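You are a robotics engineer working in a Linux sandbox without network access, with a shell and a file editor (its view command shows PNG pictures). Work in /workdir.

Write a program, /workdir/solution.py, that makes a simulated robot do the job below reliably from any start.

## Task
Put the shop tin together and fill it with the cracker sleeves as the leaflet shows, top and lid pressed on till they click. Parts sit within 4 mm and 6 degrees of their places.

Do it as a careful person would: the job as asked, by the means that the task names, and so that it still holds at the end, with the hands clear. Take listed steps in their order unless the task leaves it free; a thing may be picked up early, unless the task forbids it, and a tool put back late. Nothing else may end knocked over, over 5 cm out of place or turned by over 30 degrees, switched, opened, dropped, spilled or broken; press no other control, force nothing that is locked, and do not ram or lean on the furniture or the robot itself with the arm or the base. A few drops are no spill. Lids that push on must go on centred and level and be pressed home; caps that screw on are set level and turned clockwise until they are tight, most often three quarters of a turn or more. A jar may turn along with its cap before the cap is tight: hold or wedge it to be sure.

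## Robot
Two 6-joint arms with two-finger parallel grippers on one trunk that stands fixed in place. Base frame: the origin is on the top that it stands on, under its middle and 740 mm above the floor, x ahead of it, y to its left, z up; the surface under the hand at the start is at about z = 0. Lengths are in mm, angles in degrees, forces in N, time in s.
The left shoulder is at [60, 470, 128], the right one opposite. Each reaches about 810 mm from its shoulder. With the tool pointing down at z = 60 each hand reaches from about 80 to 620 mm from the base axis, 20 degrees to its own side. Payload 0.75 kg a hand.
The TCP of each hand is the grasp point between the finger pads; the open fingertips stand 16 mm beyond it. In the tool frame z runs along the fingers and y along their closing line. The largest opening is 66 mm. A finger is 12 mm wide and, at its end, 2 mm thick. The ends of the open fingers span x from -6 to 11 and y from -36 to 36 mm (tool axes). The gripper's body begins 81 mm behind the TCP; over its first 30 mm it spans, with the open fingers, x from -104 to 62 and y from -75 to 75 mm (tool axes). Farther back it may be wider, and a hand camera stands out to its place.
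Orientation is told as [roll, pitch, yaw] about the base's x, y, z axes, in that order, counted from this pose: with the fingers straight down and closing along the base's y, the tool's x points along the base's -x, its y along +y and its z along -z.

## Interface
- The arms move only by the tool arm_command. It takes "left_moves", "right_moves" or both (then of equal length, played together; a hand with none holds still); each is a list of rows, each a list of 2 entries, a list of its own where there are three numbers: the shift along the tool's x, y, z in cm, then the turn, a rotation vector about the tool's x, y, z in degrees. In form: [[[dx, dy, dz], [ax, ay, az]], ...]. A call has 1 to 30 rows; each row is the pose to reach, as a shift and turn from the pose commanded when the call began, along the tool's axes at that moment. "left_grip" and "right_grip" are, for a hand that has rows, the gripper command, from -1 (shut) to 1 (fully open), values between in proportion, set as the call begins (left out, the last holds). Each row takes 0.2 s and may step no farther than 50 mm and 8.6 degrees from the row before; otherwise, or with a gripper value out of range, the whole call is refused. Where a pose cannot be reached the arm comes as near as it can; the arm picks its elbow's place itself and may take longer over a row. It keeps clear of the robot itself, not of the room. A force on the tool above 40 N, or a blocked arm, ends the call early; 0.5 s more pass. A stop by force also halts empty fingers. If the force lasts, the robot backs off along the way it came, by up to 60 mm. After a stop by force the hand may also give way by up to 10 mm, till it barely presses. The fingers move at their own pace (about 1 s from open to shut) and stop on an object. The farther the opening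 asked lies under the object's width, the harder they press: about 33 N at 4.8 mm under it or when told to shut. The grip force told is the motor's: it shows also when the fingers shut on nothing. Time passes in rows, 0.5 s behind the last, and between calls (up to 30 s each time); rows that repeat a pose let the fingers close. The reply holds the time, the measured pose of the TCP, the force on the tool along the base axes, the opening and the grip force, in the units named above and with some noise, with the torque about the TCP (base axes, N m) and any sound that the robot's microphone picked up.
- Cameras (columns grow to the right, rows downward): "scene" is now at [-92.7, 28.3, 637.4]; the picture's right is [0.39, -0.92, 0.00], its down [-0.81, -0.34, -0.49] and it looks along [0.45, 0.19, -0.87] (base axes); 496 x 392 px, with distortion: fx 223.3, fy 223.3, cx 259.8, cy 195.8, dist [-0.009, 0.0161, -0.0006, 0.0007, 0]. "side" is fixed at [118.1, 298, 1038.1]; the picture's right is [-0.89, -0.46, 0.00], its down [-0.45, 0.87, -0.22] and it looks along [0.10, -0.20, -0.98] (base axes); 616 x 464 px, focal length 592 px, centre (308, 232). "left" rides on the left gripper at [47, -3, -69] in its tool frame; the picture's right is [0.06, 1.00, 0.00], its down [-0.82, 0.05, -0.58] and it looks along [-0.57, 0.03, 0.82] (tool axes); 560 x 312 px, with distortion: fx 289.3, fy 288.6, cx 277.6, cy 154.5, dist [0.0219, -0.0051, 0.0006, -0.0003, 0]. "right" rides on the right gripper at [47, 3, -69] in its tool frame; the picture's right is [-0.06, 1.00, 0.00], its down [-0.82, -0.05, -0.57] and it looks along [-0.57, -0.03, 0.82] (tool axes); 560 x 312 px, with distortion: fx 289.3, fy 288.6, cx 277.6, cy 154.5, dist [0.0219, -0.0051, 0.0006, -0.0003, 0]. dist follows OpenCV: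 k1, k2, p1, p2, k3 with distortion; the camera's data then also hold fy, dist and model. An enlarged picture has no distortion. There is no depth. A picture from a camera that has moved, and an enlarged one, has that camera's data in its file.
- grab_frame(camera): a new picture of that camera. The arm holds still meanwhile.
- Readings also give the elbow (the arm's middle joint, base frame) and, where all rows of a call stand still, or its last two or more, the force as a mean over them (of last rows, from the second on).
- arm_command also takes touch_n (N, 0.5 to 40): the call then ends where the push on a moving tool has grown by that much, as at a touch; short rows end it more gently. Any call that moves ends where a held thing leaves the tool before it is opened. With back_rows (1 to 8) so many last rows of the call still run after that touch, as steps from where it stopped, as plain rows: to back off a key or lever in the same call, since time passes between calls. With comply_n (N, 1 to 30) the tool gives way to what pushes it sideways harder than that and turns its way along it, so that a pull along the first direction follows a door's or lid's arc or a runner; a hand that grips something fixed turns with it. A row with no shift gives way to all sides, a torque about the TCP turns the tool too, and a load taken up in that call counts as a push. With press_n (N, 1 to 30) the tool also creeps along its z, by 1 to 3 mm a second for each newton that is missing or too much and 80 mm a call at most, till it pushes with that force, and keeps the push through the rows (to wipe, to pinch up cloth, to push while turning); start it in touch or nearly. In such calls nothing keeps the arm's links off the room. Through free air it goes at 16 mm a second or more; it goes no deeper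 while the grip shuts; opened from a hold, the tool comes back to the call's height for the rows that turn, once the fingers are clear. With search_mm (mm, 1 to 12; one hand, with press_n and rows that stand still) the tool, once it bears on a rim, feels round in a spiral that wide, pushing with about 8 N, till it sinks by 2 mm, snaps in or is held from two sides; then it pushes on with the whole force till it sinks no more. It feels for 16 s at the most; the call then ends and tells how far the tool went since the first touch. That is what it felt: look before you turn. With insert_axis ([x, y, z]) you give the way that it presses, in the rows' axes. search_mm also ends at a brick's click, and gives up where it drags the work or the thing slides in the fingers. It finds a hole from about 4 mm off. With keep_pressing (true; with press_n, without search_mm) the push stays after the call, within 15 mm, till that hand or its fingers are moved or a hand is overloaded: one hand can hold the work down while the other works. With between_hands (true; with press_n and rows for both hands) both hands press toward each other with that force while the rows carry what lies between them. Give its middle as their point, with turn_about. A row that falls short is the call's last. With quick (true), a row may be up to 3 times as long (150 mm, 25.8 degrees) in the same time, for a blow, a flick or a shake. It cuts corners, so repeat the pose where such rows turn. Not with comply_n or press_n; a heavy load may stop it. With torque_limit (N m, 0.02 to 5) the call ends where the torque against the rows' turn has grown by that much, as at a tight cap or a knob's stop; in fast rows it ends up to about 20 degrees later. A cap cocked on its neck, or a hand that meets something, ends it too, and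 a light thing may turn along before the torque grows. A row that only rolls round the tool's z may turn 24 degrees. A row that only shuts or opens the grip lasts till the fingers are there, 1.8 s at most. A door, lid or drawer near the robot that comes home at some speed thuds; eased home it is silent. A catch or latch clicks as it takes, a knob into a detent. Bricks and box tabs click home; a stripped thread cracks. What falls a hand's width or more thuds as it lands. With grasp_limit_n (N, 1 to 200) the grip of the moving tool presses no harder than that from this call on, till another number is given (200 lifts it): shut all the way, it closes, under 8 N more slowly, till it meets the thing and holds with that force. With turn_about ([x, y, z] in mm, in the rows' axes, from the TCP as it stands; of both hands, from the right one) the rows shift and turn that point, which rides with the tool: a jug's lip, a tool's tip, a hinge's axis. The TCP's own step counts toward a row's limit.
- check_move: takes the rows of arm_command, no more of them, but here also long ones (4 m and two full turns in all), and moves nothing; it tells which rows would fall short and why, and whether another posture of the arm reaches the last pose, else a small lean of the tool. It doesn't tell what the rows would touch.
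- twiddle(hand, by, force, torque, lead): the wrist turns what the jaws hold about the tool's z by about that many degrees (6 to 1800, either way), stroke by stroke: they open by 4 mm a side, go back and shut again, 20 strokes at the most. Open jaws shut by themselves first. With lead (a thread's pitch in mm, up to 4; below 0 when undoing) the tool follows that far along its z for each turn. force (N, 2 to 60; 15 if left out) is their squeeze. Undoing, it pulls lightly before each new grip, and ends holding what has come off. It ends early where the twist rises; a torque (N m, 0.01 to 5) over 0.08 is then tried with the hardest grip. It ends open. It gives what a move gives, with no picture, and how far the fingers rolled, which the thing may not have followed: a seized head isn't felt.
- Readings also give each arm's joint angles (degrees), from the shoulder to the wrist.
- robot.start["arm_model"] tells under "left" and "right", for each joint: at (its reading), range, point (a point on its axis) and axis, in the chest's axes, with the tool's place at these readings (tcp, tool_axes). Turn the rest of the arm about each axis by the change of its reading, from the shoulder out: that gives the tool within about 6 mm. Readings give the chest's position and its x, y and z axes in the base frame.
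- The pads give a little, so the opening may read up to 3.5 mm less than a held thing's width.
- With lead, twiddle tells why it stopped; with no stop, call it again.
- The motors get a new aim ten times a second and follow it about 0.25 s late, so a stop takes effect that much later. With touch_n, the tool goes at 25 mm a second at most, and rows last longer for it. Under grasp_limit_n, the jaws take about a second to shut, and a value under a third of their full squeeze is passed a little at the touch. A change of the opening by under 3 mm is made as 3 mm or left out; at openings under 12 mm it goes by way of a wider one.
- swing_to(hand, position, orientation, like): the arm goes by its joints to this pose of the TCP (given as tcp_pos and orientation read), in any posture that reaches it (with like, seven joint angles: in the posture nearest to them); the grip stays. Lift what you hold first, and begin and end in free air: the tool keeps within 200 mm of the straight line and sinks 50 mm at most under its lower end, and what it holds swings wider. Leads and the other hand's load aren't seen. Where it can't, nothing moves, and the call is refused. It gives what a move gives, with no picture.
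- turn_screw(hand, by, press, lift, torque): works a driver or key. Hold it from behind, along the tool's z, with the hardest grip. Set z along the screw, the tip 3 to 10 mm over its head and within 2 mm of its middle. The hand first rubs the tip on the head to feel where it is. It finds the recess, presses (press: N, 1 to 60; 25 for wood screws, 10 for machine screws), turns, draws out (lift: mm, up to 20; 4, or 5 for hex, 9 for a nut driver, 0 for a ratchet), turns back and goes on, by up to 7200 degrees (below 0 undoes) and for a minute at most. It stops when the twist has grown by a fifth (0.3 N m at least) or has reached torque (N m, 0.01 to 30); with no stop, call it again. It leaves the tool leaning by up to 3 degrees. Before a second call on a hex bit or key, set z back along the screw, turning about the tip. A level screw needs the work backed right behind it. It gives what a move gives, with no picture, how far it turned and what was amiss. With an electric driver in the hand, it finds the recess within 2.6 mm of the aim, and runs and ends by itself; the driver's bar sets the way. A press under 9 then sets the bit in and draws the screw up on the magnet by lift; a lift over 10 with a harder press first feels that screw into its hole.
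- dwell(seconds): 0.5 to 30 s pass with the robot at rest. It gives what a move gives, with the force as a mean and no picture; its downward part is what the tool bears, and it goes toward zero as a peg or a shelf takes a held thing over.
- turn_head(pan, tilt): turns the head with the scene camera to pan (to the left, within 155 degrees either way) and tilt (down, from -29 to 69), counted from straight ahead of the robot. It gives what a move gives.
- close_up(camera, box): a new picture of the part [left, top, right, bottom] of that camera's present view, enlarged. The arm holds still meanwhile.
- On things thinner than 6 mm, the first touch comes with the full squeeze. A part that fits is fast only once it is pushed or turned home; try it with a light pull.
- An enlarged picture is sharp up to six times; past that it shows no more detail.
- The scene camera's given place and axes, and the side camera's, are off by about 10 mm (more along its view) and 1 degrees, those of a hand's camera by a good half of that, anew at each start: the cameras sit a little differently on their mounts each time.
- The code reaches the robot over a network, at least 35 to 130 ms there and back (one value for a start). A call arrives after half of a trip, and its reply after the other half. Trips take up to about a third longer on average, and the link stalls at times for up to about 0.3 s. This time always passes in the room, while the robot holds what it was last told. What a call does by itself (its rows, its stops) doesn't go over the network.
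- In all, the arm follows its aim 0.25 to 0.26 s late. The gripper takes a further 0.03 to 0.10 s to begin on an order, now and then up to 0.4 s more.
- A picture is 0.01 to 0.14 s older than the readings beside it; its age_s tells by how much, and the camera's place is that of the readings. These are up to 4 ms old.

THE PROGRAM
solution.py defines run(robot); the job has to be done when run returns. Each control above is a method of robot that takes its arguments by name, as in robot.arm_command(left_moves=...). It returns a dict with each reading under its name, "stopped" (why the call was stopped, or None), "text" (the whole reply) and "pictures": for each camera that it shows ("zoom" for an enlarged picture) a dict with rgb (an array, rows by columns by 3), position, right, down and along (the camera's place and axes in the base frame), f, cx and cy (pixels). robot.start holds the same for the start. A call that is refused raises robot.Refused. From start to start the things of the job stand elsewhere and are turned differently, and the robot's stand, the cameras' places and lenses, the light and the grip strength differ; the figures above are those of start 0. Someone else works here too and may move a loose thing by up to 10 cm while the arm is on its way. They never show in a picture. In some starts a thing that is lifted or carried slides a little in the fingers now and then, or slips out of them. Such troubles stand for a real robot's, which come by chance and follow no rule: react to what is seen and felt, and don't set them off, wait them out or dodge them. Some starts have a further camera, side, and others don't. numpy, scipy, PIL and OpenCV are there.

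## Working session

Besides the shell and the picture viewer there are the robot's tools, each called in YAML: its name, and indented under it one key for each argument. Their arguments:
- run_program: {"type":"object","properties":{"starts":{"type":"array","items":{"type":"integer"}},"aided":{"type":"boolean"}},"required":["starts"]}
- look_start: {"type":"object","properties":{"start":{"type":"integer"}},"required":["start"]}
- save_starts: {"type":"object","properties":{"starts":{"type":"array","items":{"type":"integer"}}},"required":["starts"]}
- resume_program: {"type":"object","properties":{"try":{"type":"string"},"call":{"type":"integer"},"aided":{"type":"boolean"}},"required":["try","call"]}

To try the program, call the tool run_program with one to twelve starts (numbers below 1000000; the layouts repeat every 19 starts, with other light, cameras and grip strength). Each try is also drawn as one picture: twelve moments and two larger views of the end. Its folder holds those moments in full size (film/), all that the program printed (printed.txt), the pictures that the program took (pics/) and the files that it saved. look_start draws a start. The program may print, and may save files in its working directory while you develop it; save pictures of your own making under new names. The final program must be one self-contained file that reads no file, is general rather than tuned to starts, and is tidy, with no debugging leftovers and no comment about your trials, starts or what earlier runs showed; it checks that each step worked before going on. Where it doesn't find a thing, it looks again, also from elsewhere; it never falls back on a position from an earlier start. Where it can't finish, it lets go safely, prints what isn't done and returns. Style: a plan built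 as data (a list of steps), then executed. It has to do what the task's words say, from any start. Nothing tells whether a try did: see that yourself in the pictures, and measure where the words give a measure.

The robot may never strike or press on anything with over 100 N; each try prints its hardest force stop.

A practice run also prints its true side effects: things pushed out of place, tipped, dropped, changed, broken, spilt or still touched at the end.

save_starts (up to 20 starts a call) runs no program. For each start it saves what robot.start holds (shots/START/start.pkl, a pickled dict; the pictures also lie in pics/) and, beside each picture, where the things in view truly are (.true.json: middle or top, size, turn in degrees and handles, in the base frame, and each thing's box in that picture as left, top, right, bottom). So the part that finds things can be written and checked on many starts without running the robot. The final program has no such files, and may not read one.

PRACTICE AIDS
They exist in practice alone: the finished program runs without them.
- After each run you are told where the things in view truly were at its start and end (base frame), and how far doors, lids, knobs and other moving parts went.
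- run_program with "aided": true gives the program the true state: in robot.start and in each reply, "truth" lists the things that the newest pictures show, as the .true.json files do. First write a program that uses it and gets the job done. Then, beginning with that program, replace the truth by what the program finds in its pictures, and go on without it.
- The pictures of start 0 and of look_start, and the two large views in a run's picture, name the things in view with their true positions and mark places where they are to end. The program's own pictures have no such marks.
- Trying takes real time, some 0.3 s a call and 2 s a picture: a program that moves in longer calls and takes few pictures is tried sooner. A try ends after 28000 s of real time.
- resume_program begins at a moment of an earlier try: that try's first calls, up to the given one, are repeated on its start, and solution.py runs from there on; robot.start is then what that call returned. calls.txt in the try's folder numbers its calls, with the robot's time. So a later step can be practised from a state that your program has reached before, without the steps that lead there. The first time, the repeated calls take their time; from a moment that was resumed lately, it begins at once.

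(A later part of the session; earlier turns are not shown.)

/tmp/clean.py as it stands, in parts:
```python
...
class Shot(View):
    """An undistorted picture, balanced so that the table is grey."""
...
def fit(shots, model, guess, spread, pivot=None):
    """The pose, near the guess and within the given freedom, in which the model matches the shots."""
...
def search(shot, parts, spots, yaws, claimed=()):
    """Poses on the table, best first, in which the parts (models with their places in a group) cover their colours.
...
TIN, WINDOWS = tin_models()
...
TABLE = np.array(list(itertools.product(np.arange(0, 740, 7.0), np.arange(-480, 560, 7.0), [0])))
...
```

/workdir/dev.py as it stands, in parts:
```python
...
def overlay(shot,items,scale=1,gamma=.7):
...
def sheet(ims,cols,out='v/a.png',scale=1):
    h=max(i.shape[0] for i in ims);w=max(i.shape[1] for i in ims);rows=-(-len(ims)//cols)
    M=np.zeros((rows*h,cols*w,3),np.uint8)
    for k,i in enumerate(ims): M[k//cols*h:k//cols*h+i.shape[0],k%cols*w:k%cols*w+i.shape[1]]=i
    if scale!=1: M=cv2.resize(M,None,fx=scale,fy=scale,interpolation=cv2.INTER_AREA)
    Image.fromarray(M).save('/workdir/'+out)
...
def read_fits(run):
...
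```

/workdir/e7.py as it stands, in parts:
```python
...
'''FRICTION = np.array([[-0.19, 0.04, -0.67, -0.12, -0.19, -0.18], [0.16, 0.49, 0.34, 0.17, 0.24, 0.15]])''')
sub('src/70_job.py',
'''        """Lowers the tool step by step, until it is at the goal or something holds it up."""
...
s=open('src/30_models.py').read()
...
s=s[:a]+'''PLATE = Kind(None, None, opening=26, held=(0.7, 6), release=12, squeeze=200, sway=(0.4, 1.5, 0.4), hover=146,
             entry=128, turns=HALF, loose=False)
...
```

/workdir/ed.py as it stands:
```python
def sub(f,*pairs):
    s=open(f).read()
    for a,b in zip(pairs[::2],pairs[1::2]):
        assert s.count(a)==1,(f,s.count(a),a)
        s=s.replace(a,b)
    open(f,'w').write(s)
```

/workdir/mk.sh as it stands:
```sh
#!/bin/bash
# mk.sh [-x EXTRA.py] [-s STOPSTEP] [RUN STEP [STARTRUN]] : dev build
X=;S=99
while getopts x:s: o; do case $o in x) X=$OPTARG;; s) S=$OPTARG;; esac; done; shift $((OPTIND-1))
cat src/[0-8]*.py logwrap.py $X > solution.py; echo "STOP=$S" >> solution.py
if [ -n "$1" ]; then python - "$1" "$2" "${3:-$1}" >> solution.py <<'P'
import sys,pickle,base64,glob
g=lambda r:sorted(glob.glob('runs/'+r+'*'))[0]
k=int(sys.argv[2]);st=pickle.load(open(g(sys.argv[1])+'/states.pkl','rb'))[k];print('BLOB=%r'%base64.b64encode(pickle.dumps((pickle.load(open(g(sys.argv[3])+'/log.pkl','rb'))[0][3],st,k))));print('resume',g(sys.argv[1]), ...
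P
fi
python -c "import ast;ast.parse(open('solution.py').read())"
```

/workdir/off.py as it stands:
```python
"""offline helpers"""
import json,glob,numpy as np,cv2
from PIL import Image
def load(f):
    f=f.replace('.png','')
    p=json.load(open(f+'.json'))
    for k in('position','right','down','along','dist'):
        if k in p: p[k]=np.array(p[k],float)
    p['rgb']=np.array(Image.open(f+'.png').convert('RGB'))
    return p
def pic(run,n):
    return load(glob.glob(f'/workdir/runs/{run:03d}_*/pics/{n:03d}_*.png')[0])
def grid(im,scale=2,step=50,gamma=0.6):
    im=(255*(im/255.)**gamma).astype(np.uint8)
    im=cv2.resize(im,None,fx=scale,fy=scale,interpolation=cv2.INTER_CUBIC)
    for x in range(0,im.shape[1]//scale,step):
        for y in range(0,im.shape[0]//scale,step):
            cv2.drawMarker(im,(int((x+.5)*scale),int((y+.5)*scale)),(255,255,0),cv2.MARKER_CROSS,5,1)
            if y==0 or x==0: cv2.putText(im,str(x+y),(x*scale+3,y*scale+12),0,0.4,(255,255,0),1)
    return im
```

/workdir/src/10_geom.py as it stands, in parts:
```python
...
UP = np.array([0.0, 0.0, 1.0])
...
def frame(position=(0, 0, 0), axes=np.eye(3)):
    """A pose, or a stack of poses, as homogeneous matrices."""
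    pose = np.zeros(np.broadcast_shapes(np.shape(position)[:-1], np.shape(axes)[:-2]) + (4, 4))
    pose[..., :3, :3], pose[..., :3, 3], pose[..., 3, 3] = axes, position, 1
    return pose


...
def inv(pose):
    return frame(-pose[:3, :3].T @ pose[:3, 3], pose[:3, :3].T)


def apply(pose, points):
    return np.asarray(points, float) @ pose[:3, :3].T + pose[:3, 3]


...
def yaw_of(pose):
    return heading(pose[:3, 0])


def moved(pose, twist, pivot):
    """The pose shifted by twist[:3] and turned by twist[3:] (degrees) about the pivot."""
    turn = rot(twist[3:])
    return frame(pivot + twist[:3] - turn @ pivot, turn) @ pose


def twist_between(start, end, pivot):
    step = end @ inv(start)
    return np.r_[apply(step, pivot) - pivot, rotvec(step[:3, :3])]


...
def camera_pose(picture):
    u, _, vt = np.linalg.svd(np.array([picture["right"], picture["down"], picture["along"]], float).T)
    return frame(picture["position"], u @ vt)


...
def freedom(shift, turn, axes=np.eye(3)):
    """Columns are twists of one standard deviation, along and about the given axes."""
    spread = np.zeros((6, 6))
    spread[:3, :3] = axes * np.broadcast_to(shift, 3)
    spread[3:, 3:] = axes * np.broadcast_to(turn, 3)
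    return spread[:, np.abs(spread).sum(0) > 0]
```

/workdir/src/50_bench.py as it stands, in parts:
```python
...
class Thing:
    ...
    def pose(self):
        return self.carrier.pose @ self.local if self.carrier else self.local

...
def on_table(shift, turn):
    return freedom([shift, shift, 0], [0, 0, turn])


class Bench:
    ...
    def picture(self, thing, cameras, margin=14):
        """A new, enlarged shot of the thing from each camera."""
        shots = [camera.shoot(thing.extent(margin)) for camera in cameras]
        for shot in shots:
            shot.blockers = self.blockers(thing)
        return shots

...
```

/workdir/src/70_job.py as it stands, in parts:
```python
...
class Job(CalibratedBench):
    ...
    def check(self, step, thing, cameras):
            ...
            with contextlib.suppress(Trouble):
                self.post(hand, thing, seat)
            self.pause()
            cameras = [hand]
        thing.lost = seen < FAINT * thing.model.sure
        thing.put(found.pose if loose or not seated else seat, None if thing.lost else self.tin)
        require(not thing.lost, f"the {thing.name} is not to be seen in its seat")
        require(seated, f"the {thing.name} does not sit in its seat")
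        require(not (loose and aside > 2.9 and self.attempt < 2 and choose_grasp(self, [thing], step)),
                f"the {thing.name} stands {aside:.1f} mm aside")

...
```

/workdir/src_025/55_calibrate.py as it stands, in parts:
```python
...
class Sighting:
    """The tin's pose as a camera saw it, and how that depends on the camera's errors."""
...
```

```bash
cd /workdir && cat > t_alarm.py <<'E'
from dev import *
ims=[]
for r,ns,tin in ((5012,(18,49,59,85,109),(269,-42,0,-90)),(5016,(18,46,56,83,110),(310,41,0,-87))):
    ref=None
    for n in ns:
        p=load(f"runs/027_start{r}/pics/{n:03d}_zoom.png")
        full=load(f"runs/027_start{r}/pics/009_zoom.png")
        white=np.median(full['rgb'][int(full['rgb'].shape[0]*.62):int(full['rgb'].shape[0]*.72),200:330].reshape(-1,3),0)/128
        sh=Shot(p,camera_pose(p),white)
        res=[]
        rng=np.random.default_rng(1)
        spots=TABLE[np.linalg.norm(TABLE-[*tin[:2],0],axis=1)<50]
        rough=next(search(sh,[(TIN,np.eye(4))],spots,[tin[3]]))[1]
        g0=fit([sh],TIN,rough,on_table(6,4)).pose
        for k in range(8):
            g=moved(g0,np.r_[rng.normal(0,2,3),rng.normal(0,.7,3)]*(k>0),g0[:3,3])
            f=fit([sh],TIN,g,freedom(4,2),apply(g,[0,0,80]))
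            f=fit([sh],TIN,f.pose,freedom(2,1),apply(f.pose,[0,0,80]))
            res.append(f)
        best=max(res,key=score_of)
        ref=ref or best
        doubt=np.linalg.inv(best.information+1e-3*np.eye(6))+np.diag([.25]*3+[.06]*3)**2
        W=np.linalg.cholesky(np.linalg.inv(doubt)).T
        print(r,n,'best',round(best.score,3),twist_between(ref.pose,best.pose,ref.pose[:3,3]).round(1))
        print('   ',[(round(f.score,2),round(float(np.linalg.norm(W@twist_between(best.pose,f.pose,best.pose[:3,3]))),1)) for f in res])
        w=max(res,key=lambda f:np.linalg.norm(W@twist_between(best.pose,f.pose,best.pose[:3,3])))
        print('    worst',twist_between(best.pose,w.pose,best.pose[:3,3]).round(1))
        if n==18: ims+=[overlay(sh,[(TIN,best.pose)],1.4),overlay(sh,[(TIN,w.pose)],1.4)]
sheet(ims,2)
E
python t_alarm.py; grep -h "calib " runs/02[045]_*/out.txt | awk '{print $NF}' | sort -n | tail -15 | xargs; grep -l "has been moved" runs/02*/out.txt
```

```text
5012 18 best 0.673 [-0.  0.  0.  0.  0.  0.]
    [(0.46, 14.8), (0.46, 14.9), (0.46, 14.6), (0.46, 14.8), (0.46, 14.9), (0.67, 0.0), (0.67, 0.0), (0.46, 14.7)]
    worst [-6.1  2.2 14.5 -0.1 -0.6 -0. ]
5012 49 best 0.663 [ 0.  -0.  -0.3 -0.   0.1 -0. ]
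    [(0.45, 16.1), (0.45, 16.3), (0.45, 16.1), (0.45, 16.1), (0.45, 16.3), (0.66, 0.0), (0.66, 0.0), (0.66, 0.2)]
    worst [-6.4  2.4 15.8 -0.  -0.7  0.1]
5012 59 best 0.672 [ 0.1 -0.  -0.4 -0.   0.1 -0.1]
    [(0.45, 16.0), (0.45, 16.2), (0.45, 16.0), (0.45, 16.0), (0.45, 16.2), (0.67, 0.0), (0.67, 0.0), (0.67, 0.0)]
    worst [-6.5  2.4 15.6 -0.  -0.7  0. ]
5012 85 best 0.669 [-0.1 -0.   0.   0.   0.   0. ]
    [(0.46, 14.1), (0.46, 14.4), (0.46, 14.0), (0.46, 14.1), (0.46, 14.5), (0.67, 0.0), (0.67, 0.0), (0.46, 14.0)]
    worst [-5.8  2.  13.7 -0.2 -0.5 -0. ]
5012 109 best 0.67 [-0.1 -0.   0.1  0.   0.1  0. ]
    [(0.46, 14.7), (0.46, 15.0), (0.46, 14.5), (0.46, 14.6), (0.46, 15.0), (0.67, 0.0), (0.67, 0.0), (0.46, 14.5)]
    worst [-6.   2.1 14.2 -0.1 -0.6 -0. ]
5016 18 best 0.655 [0. 0. 0. 0. 0. 0.]
    [(0.66, 0.0), (0.66, 0.0), (0.37, 42.0), (0.65, 0.0), (0.37, 41.9), (0.65, 0.2), (0.37, 41.8), (0.37, 41.9)]
    worst [ -2.   -0.7 -22.4  -0.9   1.7   0. ]
5016 46 best 0.657 [-0. -0.  0.  0. -0. -0.]
    [(0.66, 0.0), (0.66, 0.0), (0.37, 42.2), (0.66, 0.0), (0.37, 42.2), (0.49, 13.8), (0.37, 42.1), (0.5, 13.6)]
    worst [ -2.   -0.8 -22.7  -1.    1.8  -0. ]
5016 56 best 0.66 [-0. -0.  0.  0. -0.  0.]
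    [(0.66, 0.0), (0.66, 0.0), (0.37, 41.9), (0.66, 0.0), (0.37, 41.8), (0.66, 0.0), (0.37, 41.8), (0.5, 13.8)]
    worst [ -1.9  -0.8 -22.5  -1.    1.7  -0. ]
5016 83 best 0.652 [-0. -0.  0. -0.  0.  0.]
    [(0.65, 0.0), (0.65, 0.0), (0.38, 41.1), (0.65, 0.0), (0.38, 41.1), (0.49, 14.0), (0.38, 41.0), (0.38, 41.1)]
    worst [ -2.2  -0.5 -22.2  -0.8   1.7   0.1]
5016 110 best 0.655 [-0. -0.  0. -0. -0. -0.]
    [(0.65, 0.0), (0.65, 0.0), (0.38, 40.9), (0.65, 0.0), (0.38, 40.8), (0.49, 14.0), (0.38, 40.8), (0.38, 40.8)]
    worst [ -2.   -0.6 -22.1  -0.9   1.6   0.1]
0.62 0.62 0.63 0.63 0.64 0.64 0.7 0.7 0.7 0.7 0.72 0.72 0.75 0.89 0.97
```

```bash
cd /workdir && python - <<'E'
import glob,re,numpy as np
rows=[]
for f in sorted(glob.glob('runs/019_*/out.txt')+glob.glob('runs/02[045]_*/out.txt')):
    for l in open(f):
        if ' misses ' in l:
            g=re.findall(r'\[(.*?)\]',l); m=np.array(g[0].split(),float); s=np.array(g[1].split(','),float); e=np.array(g[2].split(),float)
            rows.append((s[0],f.split('/')[1],e,np.sort(s[1:])[:2],m.max()))
rows.sort(key=lambda r:r[0])
print(len(rows))
for r in rows[:8]: print(r)
print(np.array([r[2] for r in rows]).std(0).round(1), abs(np.array([r[2] for r in rows])).max(0))
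print(sorted(round(float(r[4]),1) for r in rows))
E
python t_sl.py 019 020 024 025; sed -n 28,44p src/55_calibrate.py
```

```text
40
(np.float64(0.59), '019_start7', array([-12. ,  -5.3,   1.5,  -1.6,  -0.6,   0.3]), array([0.49, 0.51]), np.float64(5.0))
(np.float64(0.61), '025_start1042', array([-8.2,  2.2, 10.6, -0.4,  0.3, -1.3]), array([0.38, 0.41]), np.float64(5.2))
(np.float64(0.62), '020_start1008', array([-5.8, -2.8, -1.3, -0.8, -0.1, -0.9]), array([0.45, 0.45]), np.float64(11.9))
(np.float64(0.62), '024_start1025', array([-6.5,  1.6,  2.3,  0.4,  0.3, -0.4]), array([0.45, 0.47]), np.float64(4.5))
(np.float64(0.62), '024_start1028', array([ 4.3,  5.1, 11.6,  0.1,  0.2,  0.6]), array([0.39, 0.44]), np.float64(2.8))
(np.float64(0.62), '024_start1031', array([-2.1, -9.2, -1.4,  0.2,  0.5,  0.7]), array([0.38, 0.41]), np.float64(3.4))
(np.float64(0.62), '025_start1035', array([ -1.6,   3.7, -10.2,  -0.7,   0.6,   1. ]), array([0.47, 0.5 ]), np.float64(2.2))
(np.float64(0.63), '019_start1002', array([-2.8, -5.8,  9.1, -0.4, -0.8,  1. ]), array([0.55, 0.55]), np.float64(8.4))
[5.7 5.9 9.  0.6 0.5 0.7] [12.9 19.9 18.8  1.6  1.5  2. ]
[1.5, 1.5, 2.0, 2.0, 2.0, 2.0, 2.1, 2.1, 2.2, 2.3, 2.3, 2.5, 2.7, 2.7, 2.8, 3.0, 3.0, 3.0, 3.1, 3.1, 3.2, 3.4, 3.5, 3.5, 3.6, 3.8, 4.5, 4.5, 4.6, 4.7, 5.0, 5.2, 7.0, 7.6, 8.4, 10.3, 11.6, 11.9, 17.3, 20.1]
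156 true pct 50/90/97/100 [1.1 2.1 2.6 3.2] measured [0.9 1.9 2.6 3.3]
resid rms [0.53 0.61] mean outward true [-0.05 -0.  ] meas [0.01 0.03]
by tilt [(np.float64(0.0), 107, 1.19), (np.float64(1.0), 42, 1.35), (np.float64(2.0), 7, 2.64)]
worst (true,meas) [(3.2, 2.4), (3.1, 2.6), (2.9, 2.6), (2.7, 2.1), (2.6, 2.6), (2.6, 1.0), (2.6, 1.0), (2.5, 3.3), (2.4, 2.0), (2.4, 2.5), (2.3, 2.0), (2.3, 2.7)]

class CalibratedBench(Bench):
    def sight_tin(self, camera):
        """Where the camera sees the tin, whatever its own errors are."""
        shot, = self.picture(self.tin, [camera], 35)
        guess = self.tin.pose
        spots = TABLE[np.linalg.norm(TABLE - guess[:3, 3], axis=1) < 50]
        found = fit([shot], TIN, guess, freedom(4, 2), apply(guess, [0, 0, 80]))
        for _, rough in itertools.islice(search(shot, [(TIN, np.eye(4))], spots, [yaw_of(guess)]), 1):
            if found.score < 0.45:
                found = max(found, fit([shot], TIN, rough, freedom(7, 3), apply(rough, [0, 0, 80])), key=score_of)
        return Sighting(camera, shot, fit([shot], TIN, found.pose, freedom(2, 1), apply(found.pose, [0, 0, 80])))

    def adjust(self, sightings):
        """Finds the errors of cameras and joints, and the tin's place, with which the sightings agree best."""
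        cameras = [self.scene] + self.hands
        splits = np.cumsum([3] + [len(camera.doubt) for camera in cameras])[:-1]
```

```bash
cd /workdir && cp -r src src_027 && python - <<'E'
from ed import sub
sub('src/55_calibrate.py','''        """Where the camera sees the tin, whatever its own errors are."""
        shot, = self.picture(self.tin, [camera], 35)
        guess = self.tin.pose
        spots = TABLE[np.linalg.norm(TABLE - guess[:3, 3], axis=1) < 50]
        found = fit([shot], TIN, guess, freedom(4, 2), apply(guess, [0, 0, 80]))
        for _, rough in itertools.islice(search(shot, [(TIN, np.eye(4))], spots, [yaw_of(guess)]), 1):
            if found.score < 0.45:
                found = max(found, fit([shot], TIN, rough, freedom(7, 3), apply(rough, [0, 0, 80])), key=score_of)
        return Sighting(camera, shot, fit([shot], TIN, found.pose, freedom(2, 1), apply(found.pose, [0, 0, 80])))
''','''        shot, = self.picture(self.tin, [camera], 35)
        return Sighting(camera, shot, fit_tin(shot, self.tin.pose))
''','''class CalibratedBench(Bench):
''','''def fit_tin(shot, guess):
    """Where a shot shows the tin, whatever its camera's errors are. The distance is least sure: several are tried."""
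    near = lambda pose, shift, turn: fit([shot], TIN, pose, freedom(shift, turn), apply(pose, 80 * UP))
    spots = TABLE[np.linalg.norm(TABLE - guess[:3, 3], axis=1) < 50]
    roughs = itertools.islice(search(shot, [(TIN, np.eye(4))], spots, [yaw_of(guess)]), 1)
    found = max([near(guess, 4, 2)] + [near(rough, 7, 3) for _, rough in roughs], key=score_of)
    toward = shot.pose[:3, 3] - apply(found.pose, 80 * UP)
    others = [near(frame(share * toward) @ found.pose, 4, 2) for share in (-0.025, 0.025)]
    return near(max([found] + others, key=score_of).pose, 2, 1)


class CalibratedBench(Bench):
''')
E
cat > t_alarm2.py <<'E'
from dev import *
def old(shot,guess):
    spots = TABLE[np.linalg.norm(TABLE - guess[:3, 3], axis=1) < 50]
    found = fit([shot], TIN, guess, freedom(4, 2), apply(guess, [0, 0, 80]))
    for _, rough in itertools.islice(search(shot, [(TIN, np.eye(4))], spots, [yaw_of(guess)]), 1):
        if found.score < 0.45:
            found = max(found, fit([shot], TIN, rough, freedom(7, 3), apply(rough, [0, 0, 80])), key=score_of)
    return fit([shot], TIN, found.pose, freedom(2, 1), apply(found.pose, [0, 0, 80]))
for r,ns,tin in ((5012,(18,49),(269,-42,0,-90)),(5016,(18,46),(310,41,0,-87))):
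    for n in ns:
        p=load(f"runs/027_start{r}/pics/{n:03d}_zoom.png");full=load(f"runs/027_start{r}/pics/009_zoom.png")
        white=np.median(full['rgb'][int(full['rgb'].shape[0]*.62):int(full['rgb'].shape[0]*.72),200:330].reshape(-1,3),0)/128
        sh=Shot(p,camera_pose(p),white);rng=np.random.default_rng(1)
        spots=TABLE[np.linalg.norm(TABLE-[*tin[:2],0],axis=1)<50]
        g0=fit([sh],TIN,next(search(sh,[(TIN,np.eye(4))],spots,[tin[3]]))[1],on_table(6,4)).pose
        G=[moved(g0,np.r_[rng.normal(0,4,3),rng.normal(0,.7,3)],g0[:3,3]) for k in range(10)]
        t=time.time();a=[round(old(sh,g).score,2) for g in G];t1=time.time();b=[round(fit_tin(sh,g).score,2) for g in G]
        print(r,n,'old',a,'\n        new',b,round((t1-t)/10,2),round((time.time()-t1)/10,2))
# logged sightings
gain=[]
for run in sorted(glob.glob('runs/025_*')+glob.glob('runs/024_*')):
    L,F=read_fits(run);seen=set()
    for f in F:
        if f['model']=='TIN' and f['spread'].shape[1]==6 and f['n'] not in seen and abs(f['spread'][0,0]-4)<1e-6:
            seen.add(f['n']);sh=f['load']()[0]
            o=[g for g in F if g['n']==f['n'] and g['model']=='TIN'][-1]['fit'];nw=fit_tin(sh,f['guess'])
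            gain.append((nw.score-o.score,o.score,np.linalg.norm((nw.pose-o.pose)[:3,3]),run[-4:],f['n'],f['cams'][0]))
gain.sort();print(len(gain))
for g in gain[:3]+gain[-14:]: print(np.round(g[:3],2),*g[3:])
E
timeout 570 python t_alarm2.py
```

```text
5012 18 old [0.46, 0.67, 0.46, 0.46, 0.67, 0.67, 0.46, 0.67, 0.46, 0.67] 
        new [0.67, 0.67, 0.67, 0.67, 0.67, 0.67, 0.67, 0.67, 0.67, 0.67] 0.68 1.5
5012 49 old [0.66, 0.66, 0.66, 0.66, 0.66, 0.66, 0.66, 0.66, 0.66, 0.66] 
        new [0.66, 0.66, 0.67, 0.66, 0.67, 0.66, 0.67, 0.67, 0.66, 0.67] 0.87 1.52
5016 18 old [0.66, 0.66, 0.66, 0.66, 0.66, 0.47, 0.66, 0.66, 0.48, 0.66] 
        new [0.66, 0.66, 0.66, 0.66, 0.66, 0.66, 0.66, 0.66, 0.66, 0.66] 0.77 1.53
5016 46 old [0.66, 0.66, 0.66, 0.66, 0.66, 0.5, 0.66, 0.5, 0.5, 0.66] 
        new [0.66, 0.66, 0.66, 0.66, 0.66, 0.66, 0.66, 0.66, 0.66, 0.66] 0.63 1.62
304
[-0.02  0.54  0.15] 1025 50 right
[-0.    0.46  0.02] 1037 41 right
[-0.    0.49  0.03] 1030 47 right
[0.   0.63 0.02] 1035 40 right
[0.   0.66 0.05] 1037 58 scene
[0.   0.63 0.02] 1040 57 scene
[0.   0.51 0.23] 1040 19 left
[0.   0.58 0.01] 1026 31 left
[0.   0.66 0.02] 1026 26 left
[0.   0.49 0.61] 1034 49 right
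[0.   0.61 0.01] 1026 24 left
[0.   0.41 0.33] 1027 19 left
[0.   0.52 0.06] 1033 47 right
[0.   0.42 0.52] 1036 19 left
[0.01 0.55 0.05] 1041 43 right
[0.01 0.44 1.4 ] 1028 35 left
[ 0.08  0.28 11.94] 1031 20 left
```

```bash
cd /workdir && ./mk.sh && tail -5 solution.py
```

```text
def tilt_of(pose):
    return float(np.degrees(np.arccos(np.clip(abs(pose[2, 2]), 0, 1))))


STOP=99
```

run_program:
  starts: [5012,5013,5016,5019]
  aided: true

```text
start 5012: the program ran to its end; ended at 1241 s after 834 calls; force stops 0; side effects: none; picture: runs/028_start5012/film.png
truly, at the start (base frame, mm): blue shop tin middle [269.0, -42.0, 58.0], turned -90.0 degrees; clear pane middle [95.0, 163.0, 74.0], turned -99.0 degrees; clear pane middle [140.0, 156.0, 74.0], turned -99.0 degrees; clear pane middle [184.0, 149.0, 74.0], turned -99.0 degrees; white divider middle [226.0, 142.0, 62.0], turned -99.0 degrees; brown divider middle [271.0, 135.0, 62.0], turned -99.0 degrees; green cracker sleeve middle [120.0, 23.0, 63.0], turned 78.0 degrees; green cracker sleeve middle [389.0, 43.0, 63.0], turned 84.0 degrees; pink cracker sleeve middle [412.0, -136.0, 63.0], turned -114.0 degrees; pink cracker sleeve middle [588.0, -235.0, 63.0], turned -10.0 degrees; blue tin top middle [215.0, -242.0, 26.0], turned -83.0 degrees; red tin lid middle [114.0, 307.0, 20.0], turned -99.0 degrees; slotted block middle [182.0, 149.0, 17.0], turned -99.0 degrees; tin leaflet middle [582.0, 31.0, 133.0], turned -88.0 degrees; small green cracker middle [306.0, -385.0, 14.0], turned -20.0 degrees; small green cracker middle [391.0, -385.0, 14.0], turned 50.0 degrees
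truly, at the end (base frame, mm): blue shop tin middle [269.0, -41.0, 58.0], turned -91.0 degrees; clear pane middle [206.0, -41.0, 66.0], turned -91.0 degrees; clear pane middle [267.0, -104.0, 66.0], turned 179.0 degrees; clear pane middle [269.0, 22.0, 66.0], turned -1.0 degrees; white divider middle [269.0, -43.0, 54.0], turned -91.0 degrees; brown divider middle [268.0, -42.0, 54.0], turned 179.0 degrees; green cracker sleeve middle [301.0, -72.0, 67.0], turned 63.0 degrees; green cracker sleeve middle [238.0, -9.0, 67.0], turned 83.0 degrees; pink cracker sleeve middle [301.0, -11.0, 67.0], turned -98.0 degrees; pink cracker sleeve middle [239.0, -74.0, 67.0], turned 6.0 degrees; blue tin top middle [269.0, -41.0, 131.0], turned -90.0 degrees; red tin lid middle [269.0, -41.0, 163.0], turned -84.0 degrees; small yellow cracker middle [221.0, -471.0, 14.0], turned -60.0 degrees; small green cracker middle [221.0, -385.0, 14.0], turned -90.0 degrees; small yellow cracker middle [306.0, -471.0, 14.0], turned 10.0 degrees; small green cracker middle [306.0, -385.0, 14.0], turned -20.0 degrees
The tin is put together, filled and closed.

start 5013: the program ran to its end; ended at 1211 s after 849 calls; force stops 0; side effects: none; picture: runs/028_start5013/film.png
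truly, at the start (base frame, mm): blue shop tin middle [242.0, 16.0, 58.0], turned -94.0 degrees; clear pane middle [57.0, 193.0, 74.0], turned -97.0 degrees; clear pane middle [102.0, 187.0, 74.0], turned -97.0 degrees; clear pane middle [147.0, 181.0, 74.0], turned -97.0 degrees; white divider middle [189.0, 176.0, 62.0], turned -97.0 degrees; brown divider middle [234.0, 170.0, 62.0], turned -97.0 degrees; green cracker sleeve middle [550.0, -169.0, 63.0], turned 130.0 degrees; green cracker sleeve middle [392.0, -101.0, 63.0], turned -33.0 degrees; pink cracker sleeve middle [387.0, 131.0, 63.0], turned 145.0 degrees; pink cracker sleeve middle [405.0, -187.0, 63.0], turned -4.0 degrees; blue tin top middle [160.0, -175.0, 26.0], turned 10.0 degrees; red tin lid middle [295.0, 331.0, 20.0], turned 78.0 degrees; small green cracker middle [306.0, -335.0, 14.0], turned -20.0 degrees; small green cracker middle [221.0, -335.0, 14.0], turned -90.0 degrees; slotted block middle [144.0, 182.0, 17.0], turned -97.0 degrees; small green cracker middle [391.0, -335.0, 14.0], turned 50.0 degrees
truly, at the end (base frame, mm): blue shop tin middle [242.0, 17.0, 58.0], turned -95.0 degrees; clear pane middle [180.0, 23.0, 66.0], turned -95.0 degrees; clear pane middle [237.0, -45.0, 66.0], turned 175.0 degrees; clear pane middle [247.0, 80.0, 66.0], turned -5.0 degrees; white divider middle [242.0, 17.0, 54.0], turned -95.0 degrees; brown divider middle [242.0, 17.0, 54.0], turned -5.0 degrees; green cracker sleeve middle [214.0, 54.0, 67.0], turned 156.0 degrees; green cracker sleeve middle [270.0, -16.0, 67.0], turned -24.0 degrees; pink cracker sleeve middle [276.0, 45.0, 67.0], turned 109.0 degrees; pink cracker sleeve middle [209.0, -12.0, 67.0], turned 7.0 degrees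; blue tin top middle [242.0, 17.0, 131.0], turned -5.0 degrees; red tin lid middle [242.0, 17.0, 163.0], turned 29.0 degrees; bamboo post middle [178.0, -558.0, 69.0], turned -90.0 degrees; small yellow cracker middle [221.0, -421.0, 14.0], turned -60.0 degrees; small yellow cracker middle [306.0, -421.0, 14.0], turned 10.0 degrees; small green cracker middle [221.0, -335.0, 14.0], turned -90.0 degrees
The tin is put together, filled and closed.

start 5016: the program ran to its end; ended at 1307 s after 880 calls; force stops 0; side effects: none; picture: runs/028_start5016/film.png
truly, at the start (base frame, mm): blue shop tin middle [310.0, 41.0, 58.0], turned -87.0 degrees; clear pane middle [215.0, 301.0, 74.0], turned -102.0 degrees; clear pane middle [260.0, 292.0, 74.0], turned -102.0 degrees; clear pane middle [304.0, 283.0, 74.0], turned -102.0 degrees; white divider middle [345.0, 274.0, 62.0], turned -102.0 degrees; brown divider middle [390.0, 265.0, 62.0], turned -102.0 degrees; green cracker sleeve middle [143.0, 47.0, 63.0], turned -95.0 degrees; green cracker sleeve middle [438.0, 9.0, 63.0], turned 122.0 degrees; pink cracker sleeve middle [472.0, 139.0, 63.0], turned -81.0 degrees; pink cracker sleeve middle [451.0, -89.0, 63.0], turned -82.0 degrees; blue tin top middle [303.0, -140.0, 26.0], turned 1.0 degrees; red tin lid middle [355.0, 440.0, 20.0], turned -2.0 degrees; slotted block middle [301.0, 283.0, 17.0], turned -102.0 degrees; small green cracker middle [356.0, -285.0, 14.0], turned -20.0 degrees; small green cracker middle [271.0, -285.0, 14.0], turned -90.0 degrees; small green cracker middle [441.0, -285.0, 14.0], turned 50.0 degrees
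truly, at the end (base frame, mm): blue shop tin middle [309.0, 43.0, 58.0], turned -87.0 degrees; clear pane middle [247.0, 39.0, 66.0], turned -87.0 degrees; clear pane middle [314.0, -20.0, 66.0], turned -177.0 degrees; clear pane middle [305.0, 106.0, 66.0], turned 3.0 degrees; white divider middle [308.0, 43.0, 54.0], turned -87.0 degrees; brown divider middle [309.0, 43.0, 54.0], turned 3.0 degrees; green cracker sleeve middle [276.0, 72.0, 67.0], turned -62.0 degrees; green cracker sleeve middle [342.0, 13.0, 67.0], turned 111.0 degrees; pink cracker sleeve middle [337.0, 75.0, 67.0], turned -109.0 degrees; pink cracker sleeve middle [280.0, 11.0, 67.0], turned -78.0 degrees; blue tin top middle [309.0, 43.0, 131.0], turned 3.0 degrees; red tin lid middle [309.0, 43.0, 163.0], turned -59.0 degrees; bamboo post middle [228.0, -508.0, 69.0], turned -90.0 degrees; small yellow cracker middle [271.0, -371.0, 14.0], turned -60.0 degrees; small yellow cracker middle [356.0, -371.0, 14.0], turned 10.0 degrees; post holder middle [228.0, -590.0, 10.0], turned -90.0 degrees
The tin is put together, filled and closed.

start 5019: the program ran to its end; ended at 1307 s after 903 calls; force stops 0; side effects: none; picture: runs/028_start5019/film.png
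truly, at the start (base frame, mm): blue shop tin middle [215.0, 5.0, 58.0], turned 101.0 degrees; clear pane middle [148.0, 201.0, 74.0], turned -97.0 degrees; clear pane middle [193.0, 195.0, 74.0], turned -97.0 degrees; clear pane middle [237.0, 190.0, 74.0], turned -97.0 degrees; white divider middle [280.0, 184.0, 62.0], turned -97.0 degrees; brown divider middle [325.0, 179.0, 62.0], turned -97.0 degrees; green cracker sleeve middle [457.0, 115.0, 63.0], turned -1.0 degrees; green cracker sleeve middle [435.0, 1.0, 63.0], turned 128.0 degrees; pink cracker sleeve middle [460.0, -110.0, 63.0], turned -108.0 degrees; pink cracker sleeve middle [605.0, -233.0, 63.0], turned 8.0 degrees; blue tin top middle [253.0, -185.0, 26.0], turned -171.0 degrees; red tin lid middle [449.0, 313.0, 20.0], turned 158.0 degrees; slotted block middle [235.0, 190.0, 17.0], turned -97.0 degrees; small green cracker middle [356.0, -335.0, 14.0], turned -20.0 degrees; small green cracker middle [271.0, -335.0, 14.0], turned -90.0 degrees; small green cracker middle [441.0, -335.0, 14.0], turned 50.0 degrees
truly, at the end (base frame, mm): blue shop tin middle [215.0, 5.0, 58.0], turned 102.0 degrees; clear pane middle [276.0, 17.0, 66.0], turned -78.0 degrees; clear pane middle [202.0, 66.0, 66.0], turned 12.0 degrees; clear pane middle [229.0, -56.0, 66.0], turned -168.0 degrees; white divider middle [215.0, 5.0, 54.0], turned -78.0 degrees; brown divider middle [216.0, 5.0, 54.0], turned 12.0 degrees; green cracker sleeve middle [179.0, 29.0, 67.0], turned -79.0 degrees; green cracker sleeve middle [252.0, -20.0, 67.0], turned -133.0 degrees; pink cracker sleeve middle [191.0, -32.0, 67.0], turned -35.0 degrees; pink cracker sleeve middle [241.0, 43.0, 67.0], turned 48.0 degrees;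 blue tin top middle [215.0, 5.0, 131.0], turned -168.0 degrees; red tin lid middle [215.0, 5.0, 163.0], turned 109.0 degrees; bamboo post middle [228.0, -558.0, 69.0], turned -90.0 degrees; small yellow cracker middle [271.0, -421.0, 14.0], turned -60.0 degrees; small green cracker middle [271.0, -335.0, 14.0], turned -90.0 degrees; small yellow cracker middle [356.0, -421.0, 14.0], turned 10.0 degrees
While trying to put a pink sleeve in at the back left: the pink sleeve stands 3.3 mm aside.
The tin is put together, filled and closed.
```

```bash
cd /workdir && diff -rq src src_027; ls runs | grep "^02[6-9]" | cut -d_ -f1 | uniq -c; python ev.py 028 | grep -v "snap\|click" | cut -c1-260; python t_sl.py 028; grep -h " calib \| misses " runs/028_*/out.txt | cut -c1-230; for r in 5013 5019; do echo == $r; grep -h "check .* sleeve\|release true" runs/028_start$r/out.txt | grep -A1 -B1 "sleeve" | cut -c1-170; done
```

```text
Files src/55_calibrate.py and src_027/55_calibrate.py differ
     10 026
     10 027
      4 028
## 028_start5012 834/1240 f334 check lid 0.67 180 [0.3 0. pane(63.0,1,0) pane(63.0,-1,0) pane(63.0,-1,0) w(2,0,0;0) b(1,-1,0;0) g(30,33)=1.6 g(-31,-32)=0.7 p(-31,31)=0.6 p(34,-29)=3.0 top(0,0,131) lid(0,0,163)
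## 028_start5013 849/1210 f346 check lid 0.65 179 [0.2 -0 pane(62.3,-1,0) pane(62.2,0,0) pane(63.2,-1,0) w(0,0,0;0) b(0,0,0;0) g(-34,-31)=3.4 g(30,31)=0.6 p(-31,31)=0.5 p(32,-30)=1.0 top(0,0,131) lid(0,0,163)
## 028_start5016 880/1306 f350 check lid 0.75 180 [-0.6 - pane(62.1,1,-0) pane(63.2,2,-0) pane(63.1,-1,-0) w(-0,-1,-0;0) b(0,0,-0;0) g(-31,-31)=0.5 g(32,31)=0.8 p(-30,30)=1.5 p(30,-31)=0.7 top(0,0,131) lid(0,0,163)
## 028_start5019 903/1306 f360 check lid 0.63 178 [0.1 -0 pane(62.2,-1,0) pane(62.4,0,0) pane(62.6,-1,0) w(0,0,0;0) b(-0,-1,0;0) g(31,30)=0.8 g(-32,-31)=1.1 p(-31,31)=0.3 p(32,-33)=2.5 top(0,0,131) lid(0,0,163)
    475/701 f244 TROUBLE the pink sleeve stands 3.3 mm aside
16 true pct 50/90/97/100 [0.8 2.7 3.2 3.4] measured [0.8 2.  2.2 2.3]
resid rms [0.53 0.56] mean outward true [0.43 0.09] meas [0.31 0.09]
by tilt [(np.float64(0.0), 6, 1.33), (np.float64(1.0), 10, 1.63)]
worst (true,meas) [(3.4, 2.1), (3.0, 1.8), (2.5, 2.3), (1.6, 0.5), (1.5, 1.2), (1.1, 1.6), (1.0, 1.2), (0.8, 0.8), (0.8, 0.0), (0.7, 0.8), (0.7, 0.5), (0.6, 1.1)]
39/84 f54 calib left 6 [0.7 9.5 2.8 -0.5 0.3 0.3 -2.9 -0.2 -0.1 5.1 1.6 -1.6] 0.54
59/142 f89 calib right 6 [2.2 -0.3 -4.6 0.9 0.2 0 0.2 0.2 0.1 -2.1 0.8 0.5] 0.68
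59/142 f89 misses [0.5 2.3 2.2 1.1 3.1 1.3 2 2 1.5 1.2 2.2 1.2 0.6] [0.67, 0.4, 0.39, 0.49, 0.45, 0.42, 0.43, 0.54, 0.54, 0.53, 0.58, 0.5, 0.59] [-14.8 -1.8 24 -0.8 -0.2 -0.1]
37/73 f49 calib left 6 [0.8 0.9 -5.6 0.6 -0.4 -0.2 0.3 -0.4 -0.4 1.2 1.4 4.9] 0.44
63/152 f89 calib right 6 [-0.2 3.5 -3.6 0.5 0.5 -0.1 -0.8 -0.4 -0.1 3 -0.6 -2.1] 0.47
63/152 f89 misses [0.4 2.5 2.3 1.4 1.8 4.2 2.6 13.3 1.8 2.8 2 1.3 1.8 1.7] [0.66, 0.51, 0.41, 0.51, 0.47, 0.46, 0.44, 0.49, 0.52, 0.47, 0.5, 0.6, 0.55, 0.64] [4.2 -0.2 0.4 -0.6 -0.2 1.1]
37/80 f49 calib left 6 [2.8 -4.1 -6.3 0 0.5 0.1 1.8 0.9 -1.1 -3.1 -0.9 2.3] 0.59
58/142 f84 calib right 6 [0.7 0.4 5.1 0 0 0.2 -0.2 -0.2 0.2 -0.4 1 3.6] 0.5
58/142 f84 misses [0.4 2.2 1.4 1.7 2 2.8 2.2 1.2 1.3 0.9 2.6 1.2 1.4] [0.66, 0.49, 0.5, 0.53, 0.45, 0.47, 0.46, 0.7, 0.56, 0.61, 0.54, 0.54, 0.53] [12.9 0.5 -23 -0.5 0 -0.6]
40/82 f54 calib left 6 [-1.4 -0.8 5.6 0 0.1 0 0.5 0.5 -0.1 -2.4 0.8 1.3] 0.74
61/143 f89 calib right 6 [-2.2 5.7 7.4 -0.4 -0.1 0.1 0.1 0.3 0.1 0 0.9 4.9] 0.71
61/143 f89 misses [0.7 2.4 1.4 1.4 1 1.3 2.1 1.3 1.6 1.9 3.5 1.3 0.6] [0.69, 0.54, 0.42, 0.49, 0.44, 0.42, 0.42, 0.51, 0.43, 0.53, 0.48, 0.58, 0.56] [4.6 10.5 -19.5 -0.3 -0.1 0.1]
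== 5013
461/675 f247 release true [-31.9 31.3 76] tilt 1 est [-30.9 30.3 78.9] 0.13
472/689 f250 check pink sleeve 0.81 413 [-0.5 -0.2 1.6 0 0 0] 2 T- [-4 -1.5 0] tilt 0
532/773 f264 release true [31.7 -29.4 76] tilt 1 est [31.5 -31.6 80.5] 0.06
543/787 f267 check pink sleeve 0.76 453 [0.5 -1.1 2.8 0 0 0] 2 T- [-3.2 -1.7 0] tilt 0
599/862 f281 release true [31.3 32.8 77] tilt 1 est [31.2 31.5 80.7] 0.08
609/875 f284 check green sleeve 0.88 404 [-0.1 0.4 2.4 0 0 0] 2 T- [-4 -0.7 0] tilt 0
679/968 f298 release true [-33.5 -30 91] tilt 1 est [-31.3 -31.5 94.7] 0.12
690/983 f301 check green sleeve 0.68 469 [-1 1.9 3.6 0 0 0] 2 T- [-3.3 2.4 0] tilt 0
== 5019
465/687 f241 release true [-32.2 31.4 71] tilt 2 est [-31.4 31 70.5] 0.19
475/701 f244 check pink sleeve 0.8 427 [2.2 -2.5 0.6 0 0 0] 2 T- [7 -3.1 0] tilt 0
535/787 f258 release true [-31.2 31.2 70] tilt 1 est [-31.1 31.3 68.4] 0.23
546/802 f261 check pink sleeve 0.8 403 [0.5 -0.4 0.5 0 0 0] 2 T- [4.8 -1.1 0] tilt 0
600/875 f275 release true [32 -32.4 83] tilt 0 est [31.3 -31.3 83.3] 0.25
611/889 f278 check pink sleeve 0.74 441 [2.1 1 0.7 0 0 0] 2 T- [7 -0.4 0] tilt 0
667/965 f292 release true [30 30.4 73] tilt 0 est [31.1 31.2 71.9] 0.21
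678/979 f295 check green sleeve 0.83 430 [0 0 0.6 0 0 0] 2 T- [4.8 -0.5 0] tilt 0
741/1068 f312 release true [-31.9 -30 80] tilt 1 est [-30.9 -30.4 80.4] 0.14
752/1084 f315 check green sleeve 0.81 416 [0.7 -1.4 1.1 0 0 0] 2 T- [5.3 -1.7 0] tilt 0
```

```bash
cd /workdir && python - <<'E'
from ed import sub
sub('src/70_job.py','loose and aside > 2.9 and','loose and aside > 2.4 and')
E
python fin.py && cp -r src src_029 && cp solution.py final_029.py && diff final_026.py solution.py
```

```text
1715 lines; long: []
unused in faces {'eye', 'pose'}
unused in evidence {'scale'}
unused in evidence {'scale'}
unused in look_round {'step'}
unused in take_stock {'step'}
unused in calibrate {'step'}
once: ['__call__', 'run']
1236a1237,1247
> def fit_tin(shot, guess):
>     """Where a shot shows the tin, whatever its camera's errors are. The distance is least sure: several are tried."""
>     near = lambda pose, shift, turn: fit([shot], TIN, pose, freedom(shift, turn), apply(pose, 80 * UP))
>     spots = TABLE[np.linalg.norm(TABLE - guess[:3, 3], axis=1) < 50]
>     roughs = itertools.islice(search(shot, [(TIN, np.eye(4))], spots, [yaw_of(guess)]), 1)
>     found = max([near(guess, 4, 2)] + [near(rough, 7, 3) for _, rough in roughs], key=score_of)
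>     toward = shot.pose[:3, 3] - apply(found.pose, 80 * UP)
>     others = [near(frame(share * toward) @ found.pose, 4, 2) for share in (-0.025, 0.025)]
>     return near(max([found] + others, key=score_of).pose, 2, 1)
> 
> 
1239d1249
<         """Where the camera sees the tin, whatever its own errors are."""
1241,1247c1251
<         guess = self.tin.pose
<         spots = TABLE[np.linalg.norm(TABLE - guess[:3, 3], axis=1) < 50]
<         found = fit([shot], TIN, guess, freedom(4, 2), apply(guess, [0, 0, 80]))
<         for _, rough in itertools.islice(search(shot, [(TIN, np.eye(4))], spots, [yaw_of(guess)]), 1):
<             if found.score < 0.45:
<                 found = max(found, fit([shot], TIN, rough, freedom(7, 3), apply(rough, [0, 0, 80])), key=score_of)
<         return Sighting(camera, shot, fit([shot], TIN, found.pose, freedom(2, 1), apply(found.pose, [0, 0, 80])))
---
>         return Sighting(camera, shot, fit_tin(shot, self.tin.pose))
1673c1677
<         require(not (loose and aside > 2.9 and self.attempt < 2 and choose_grasp(self, [thing], step)),
---
>         require(not (loose and aside > 2.4 and self.attempt < 2 and choose_grasp(self, [thing], step)),
```

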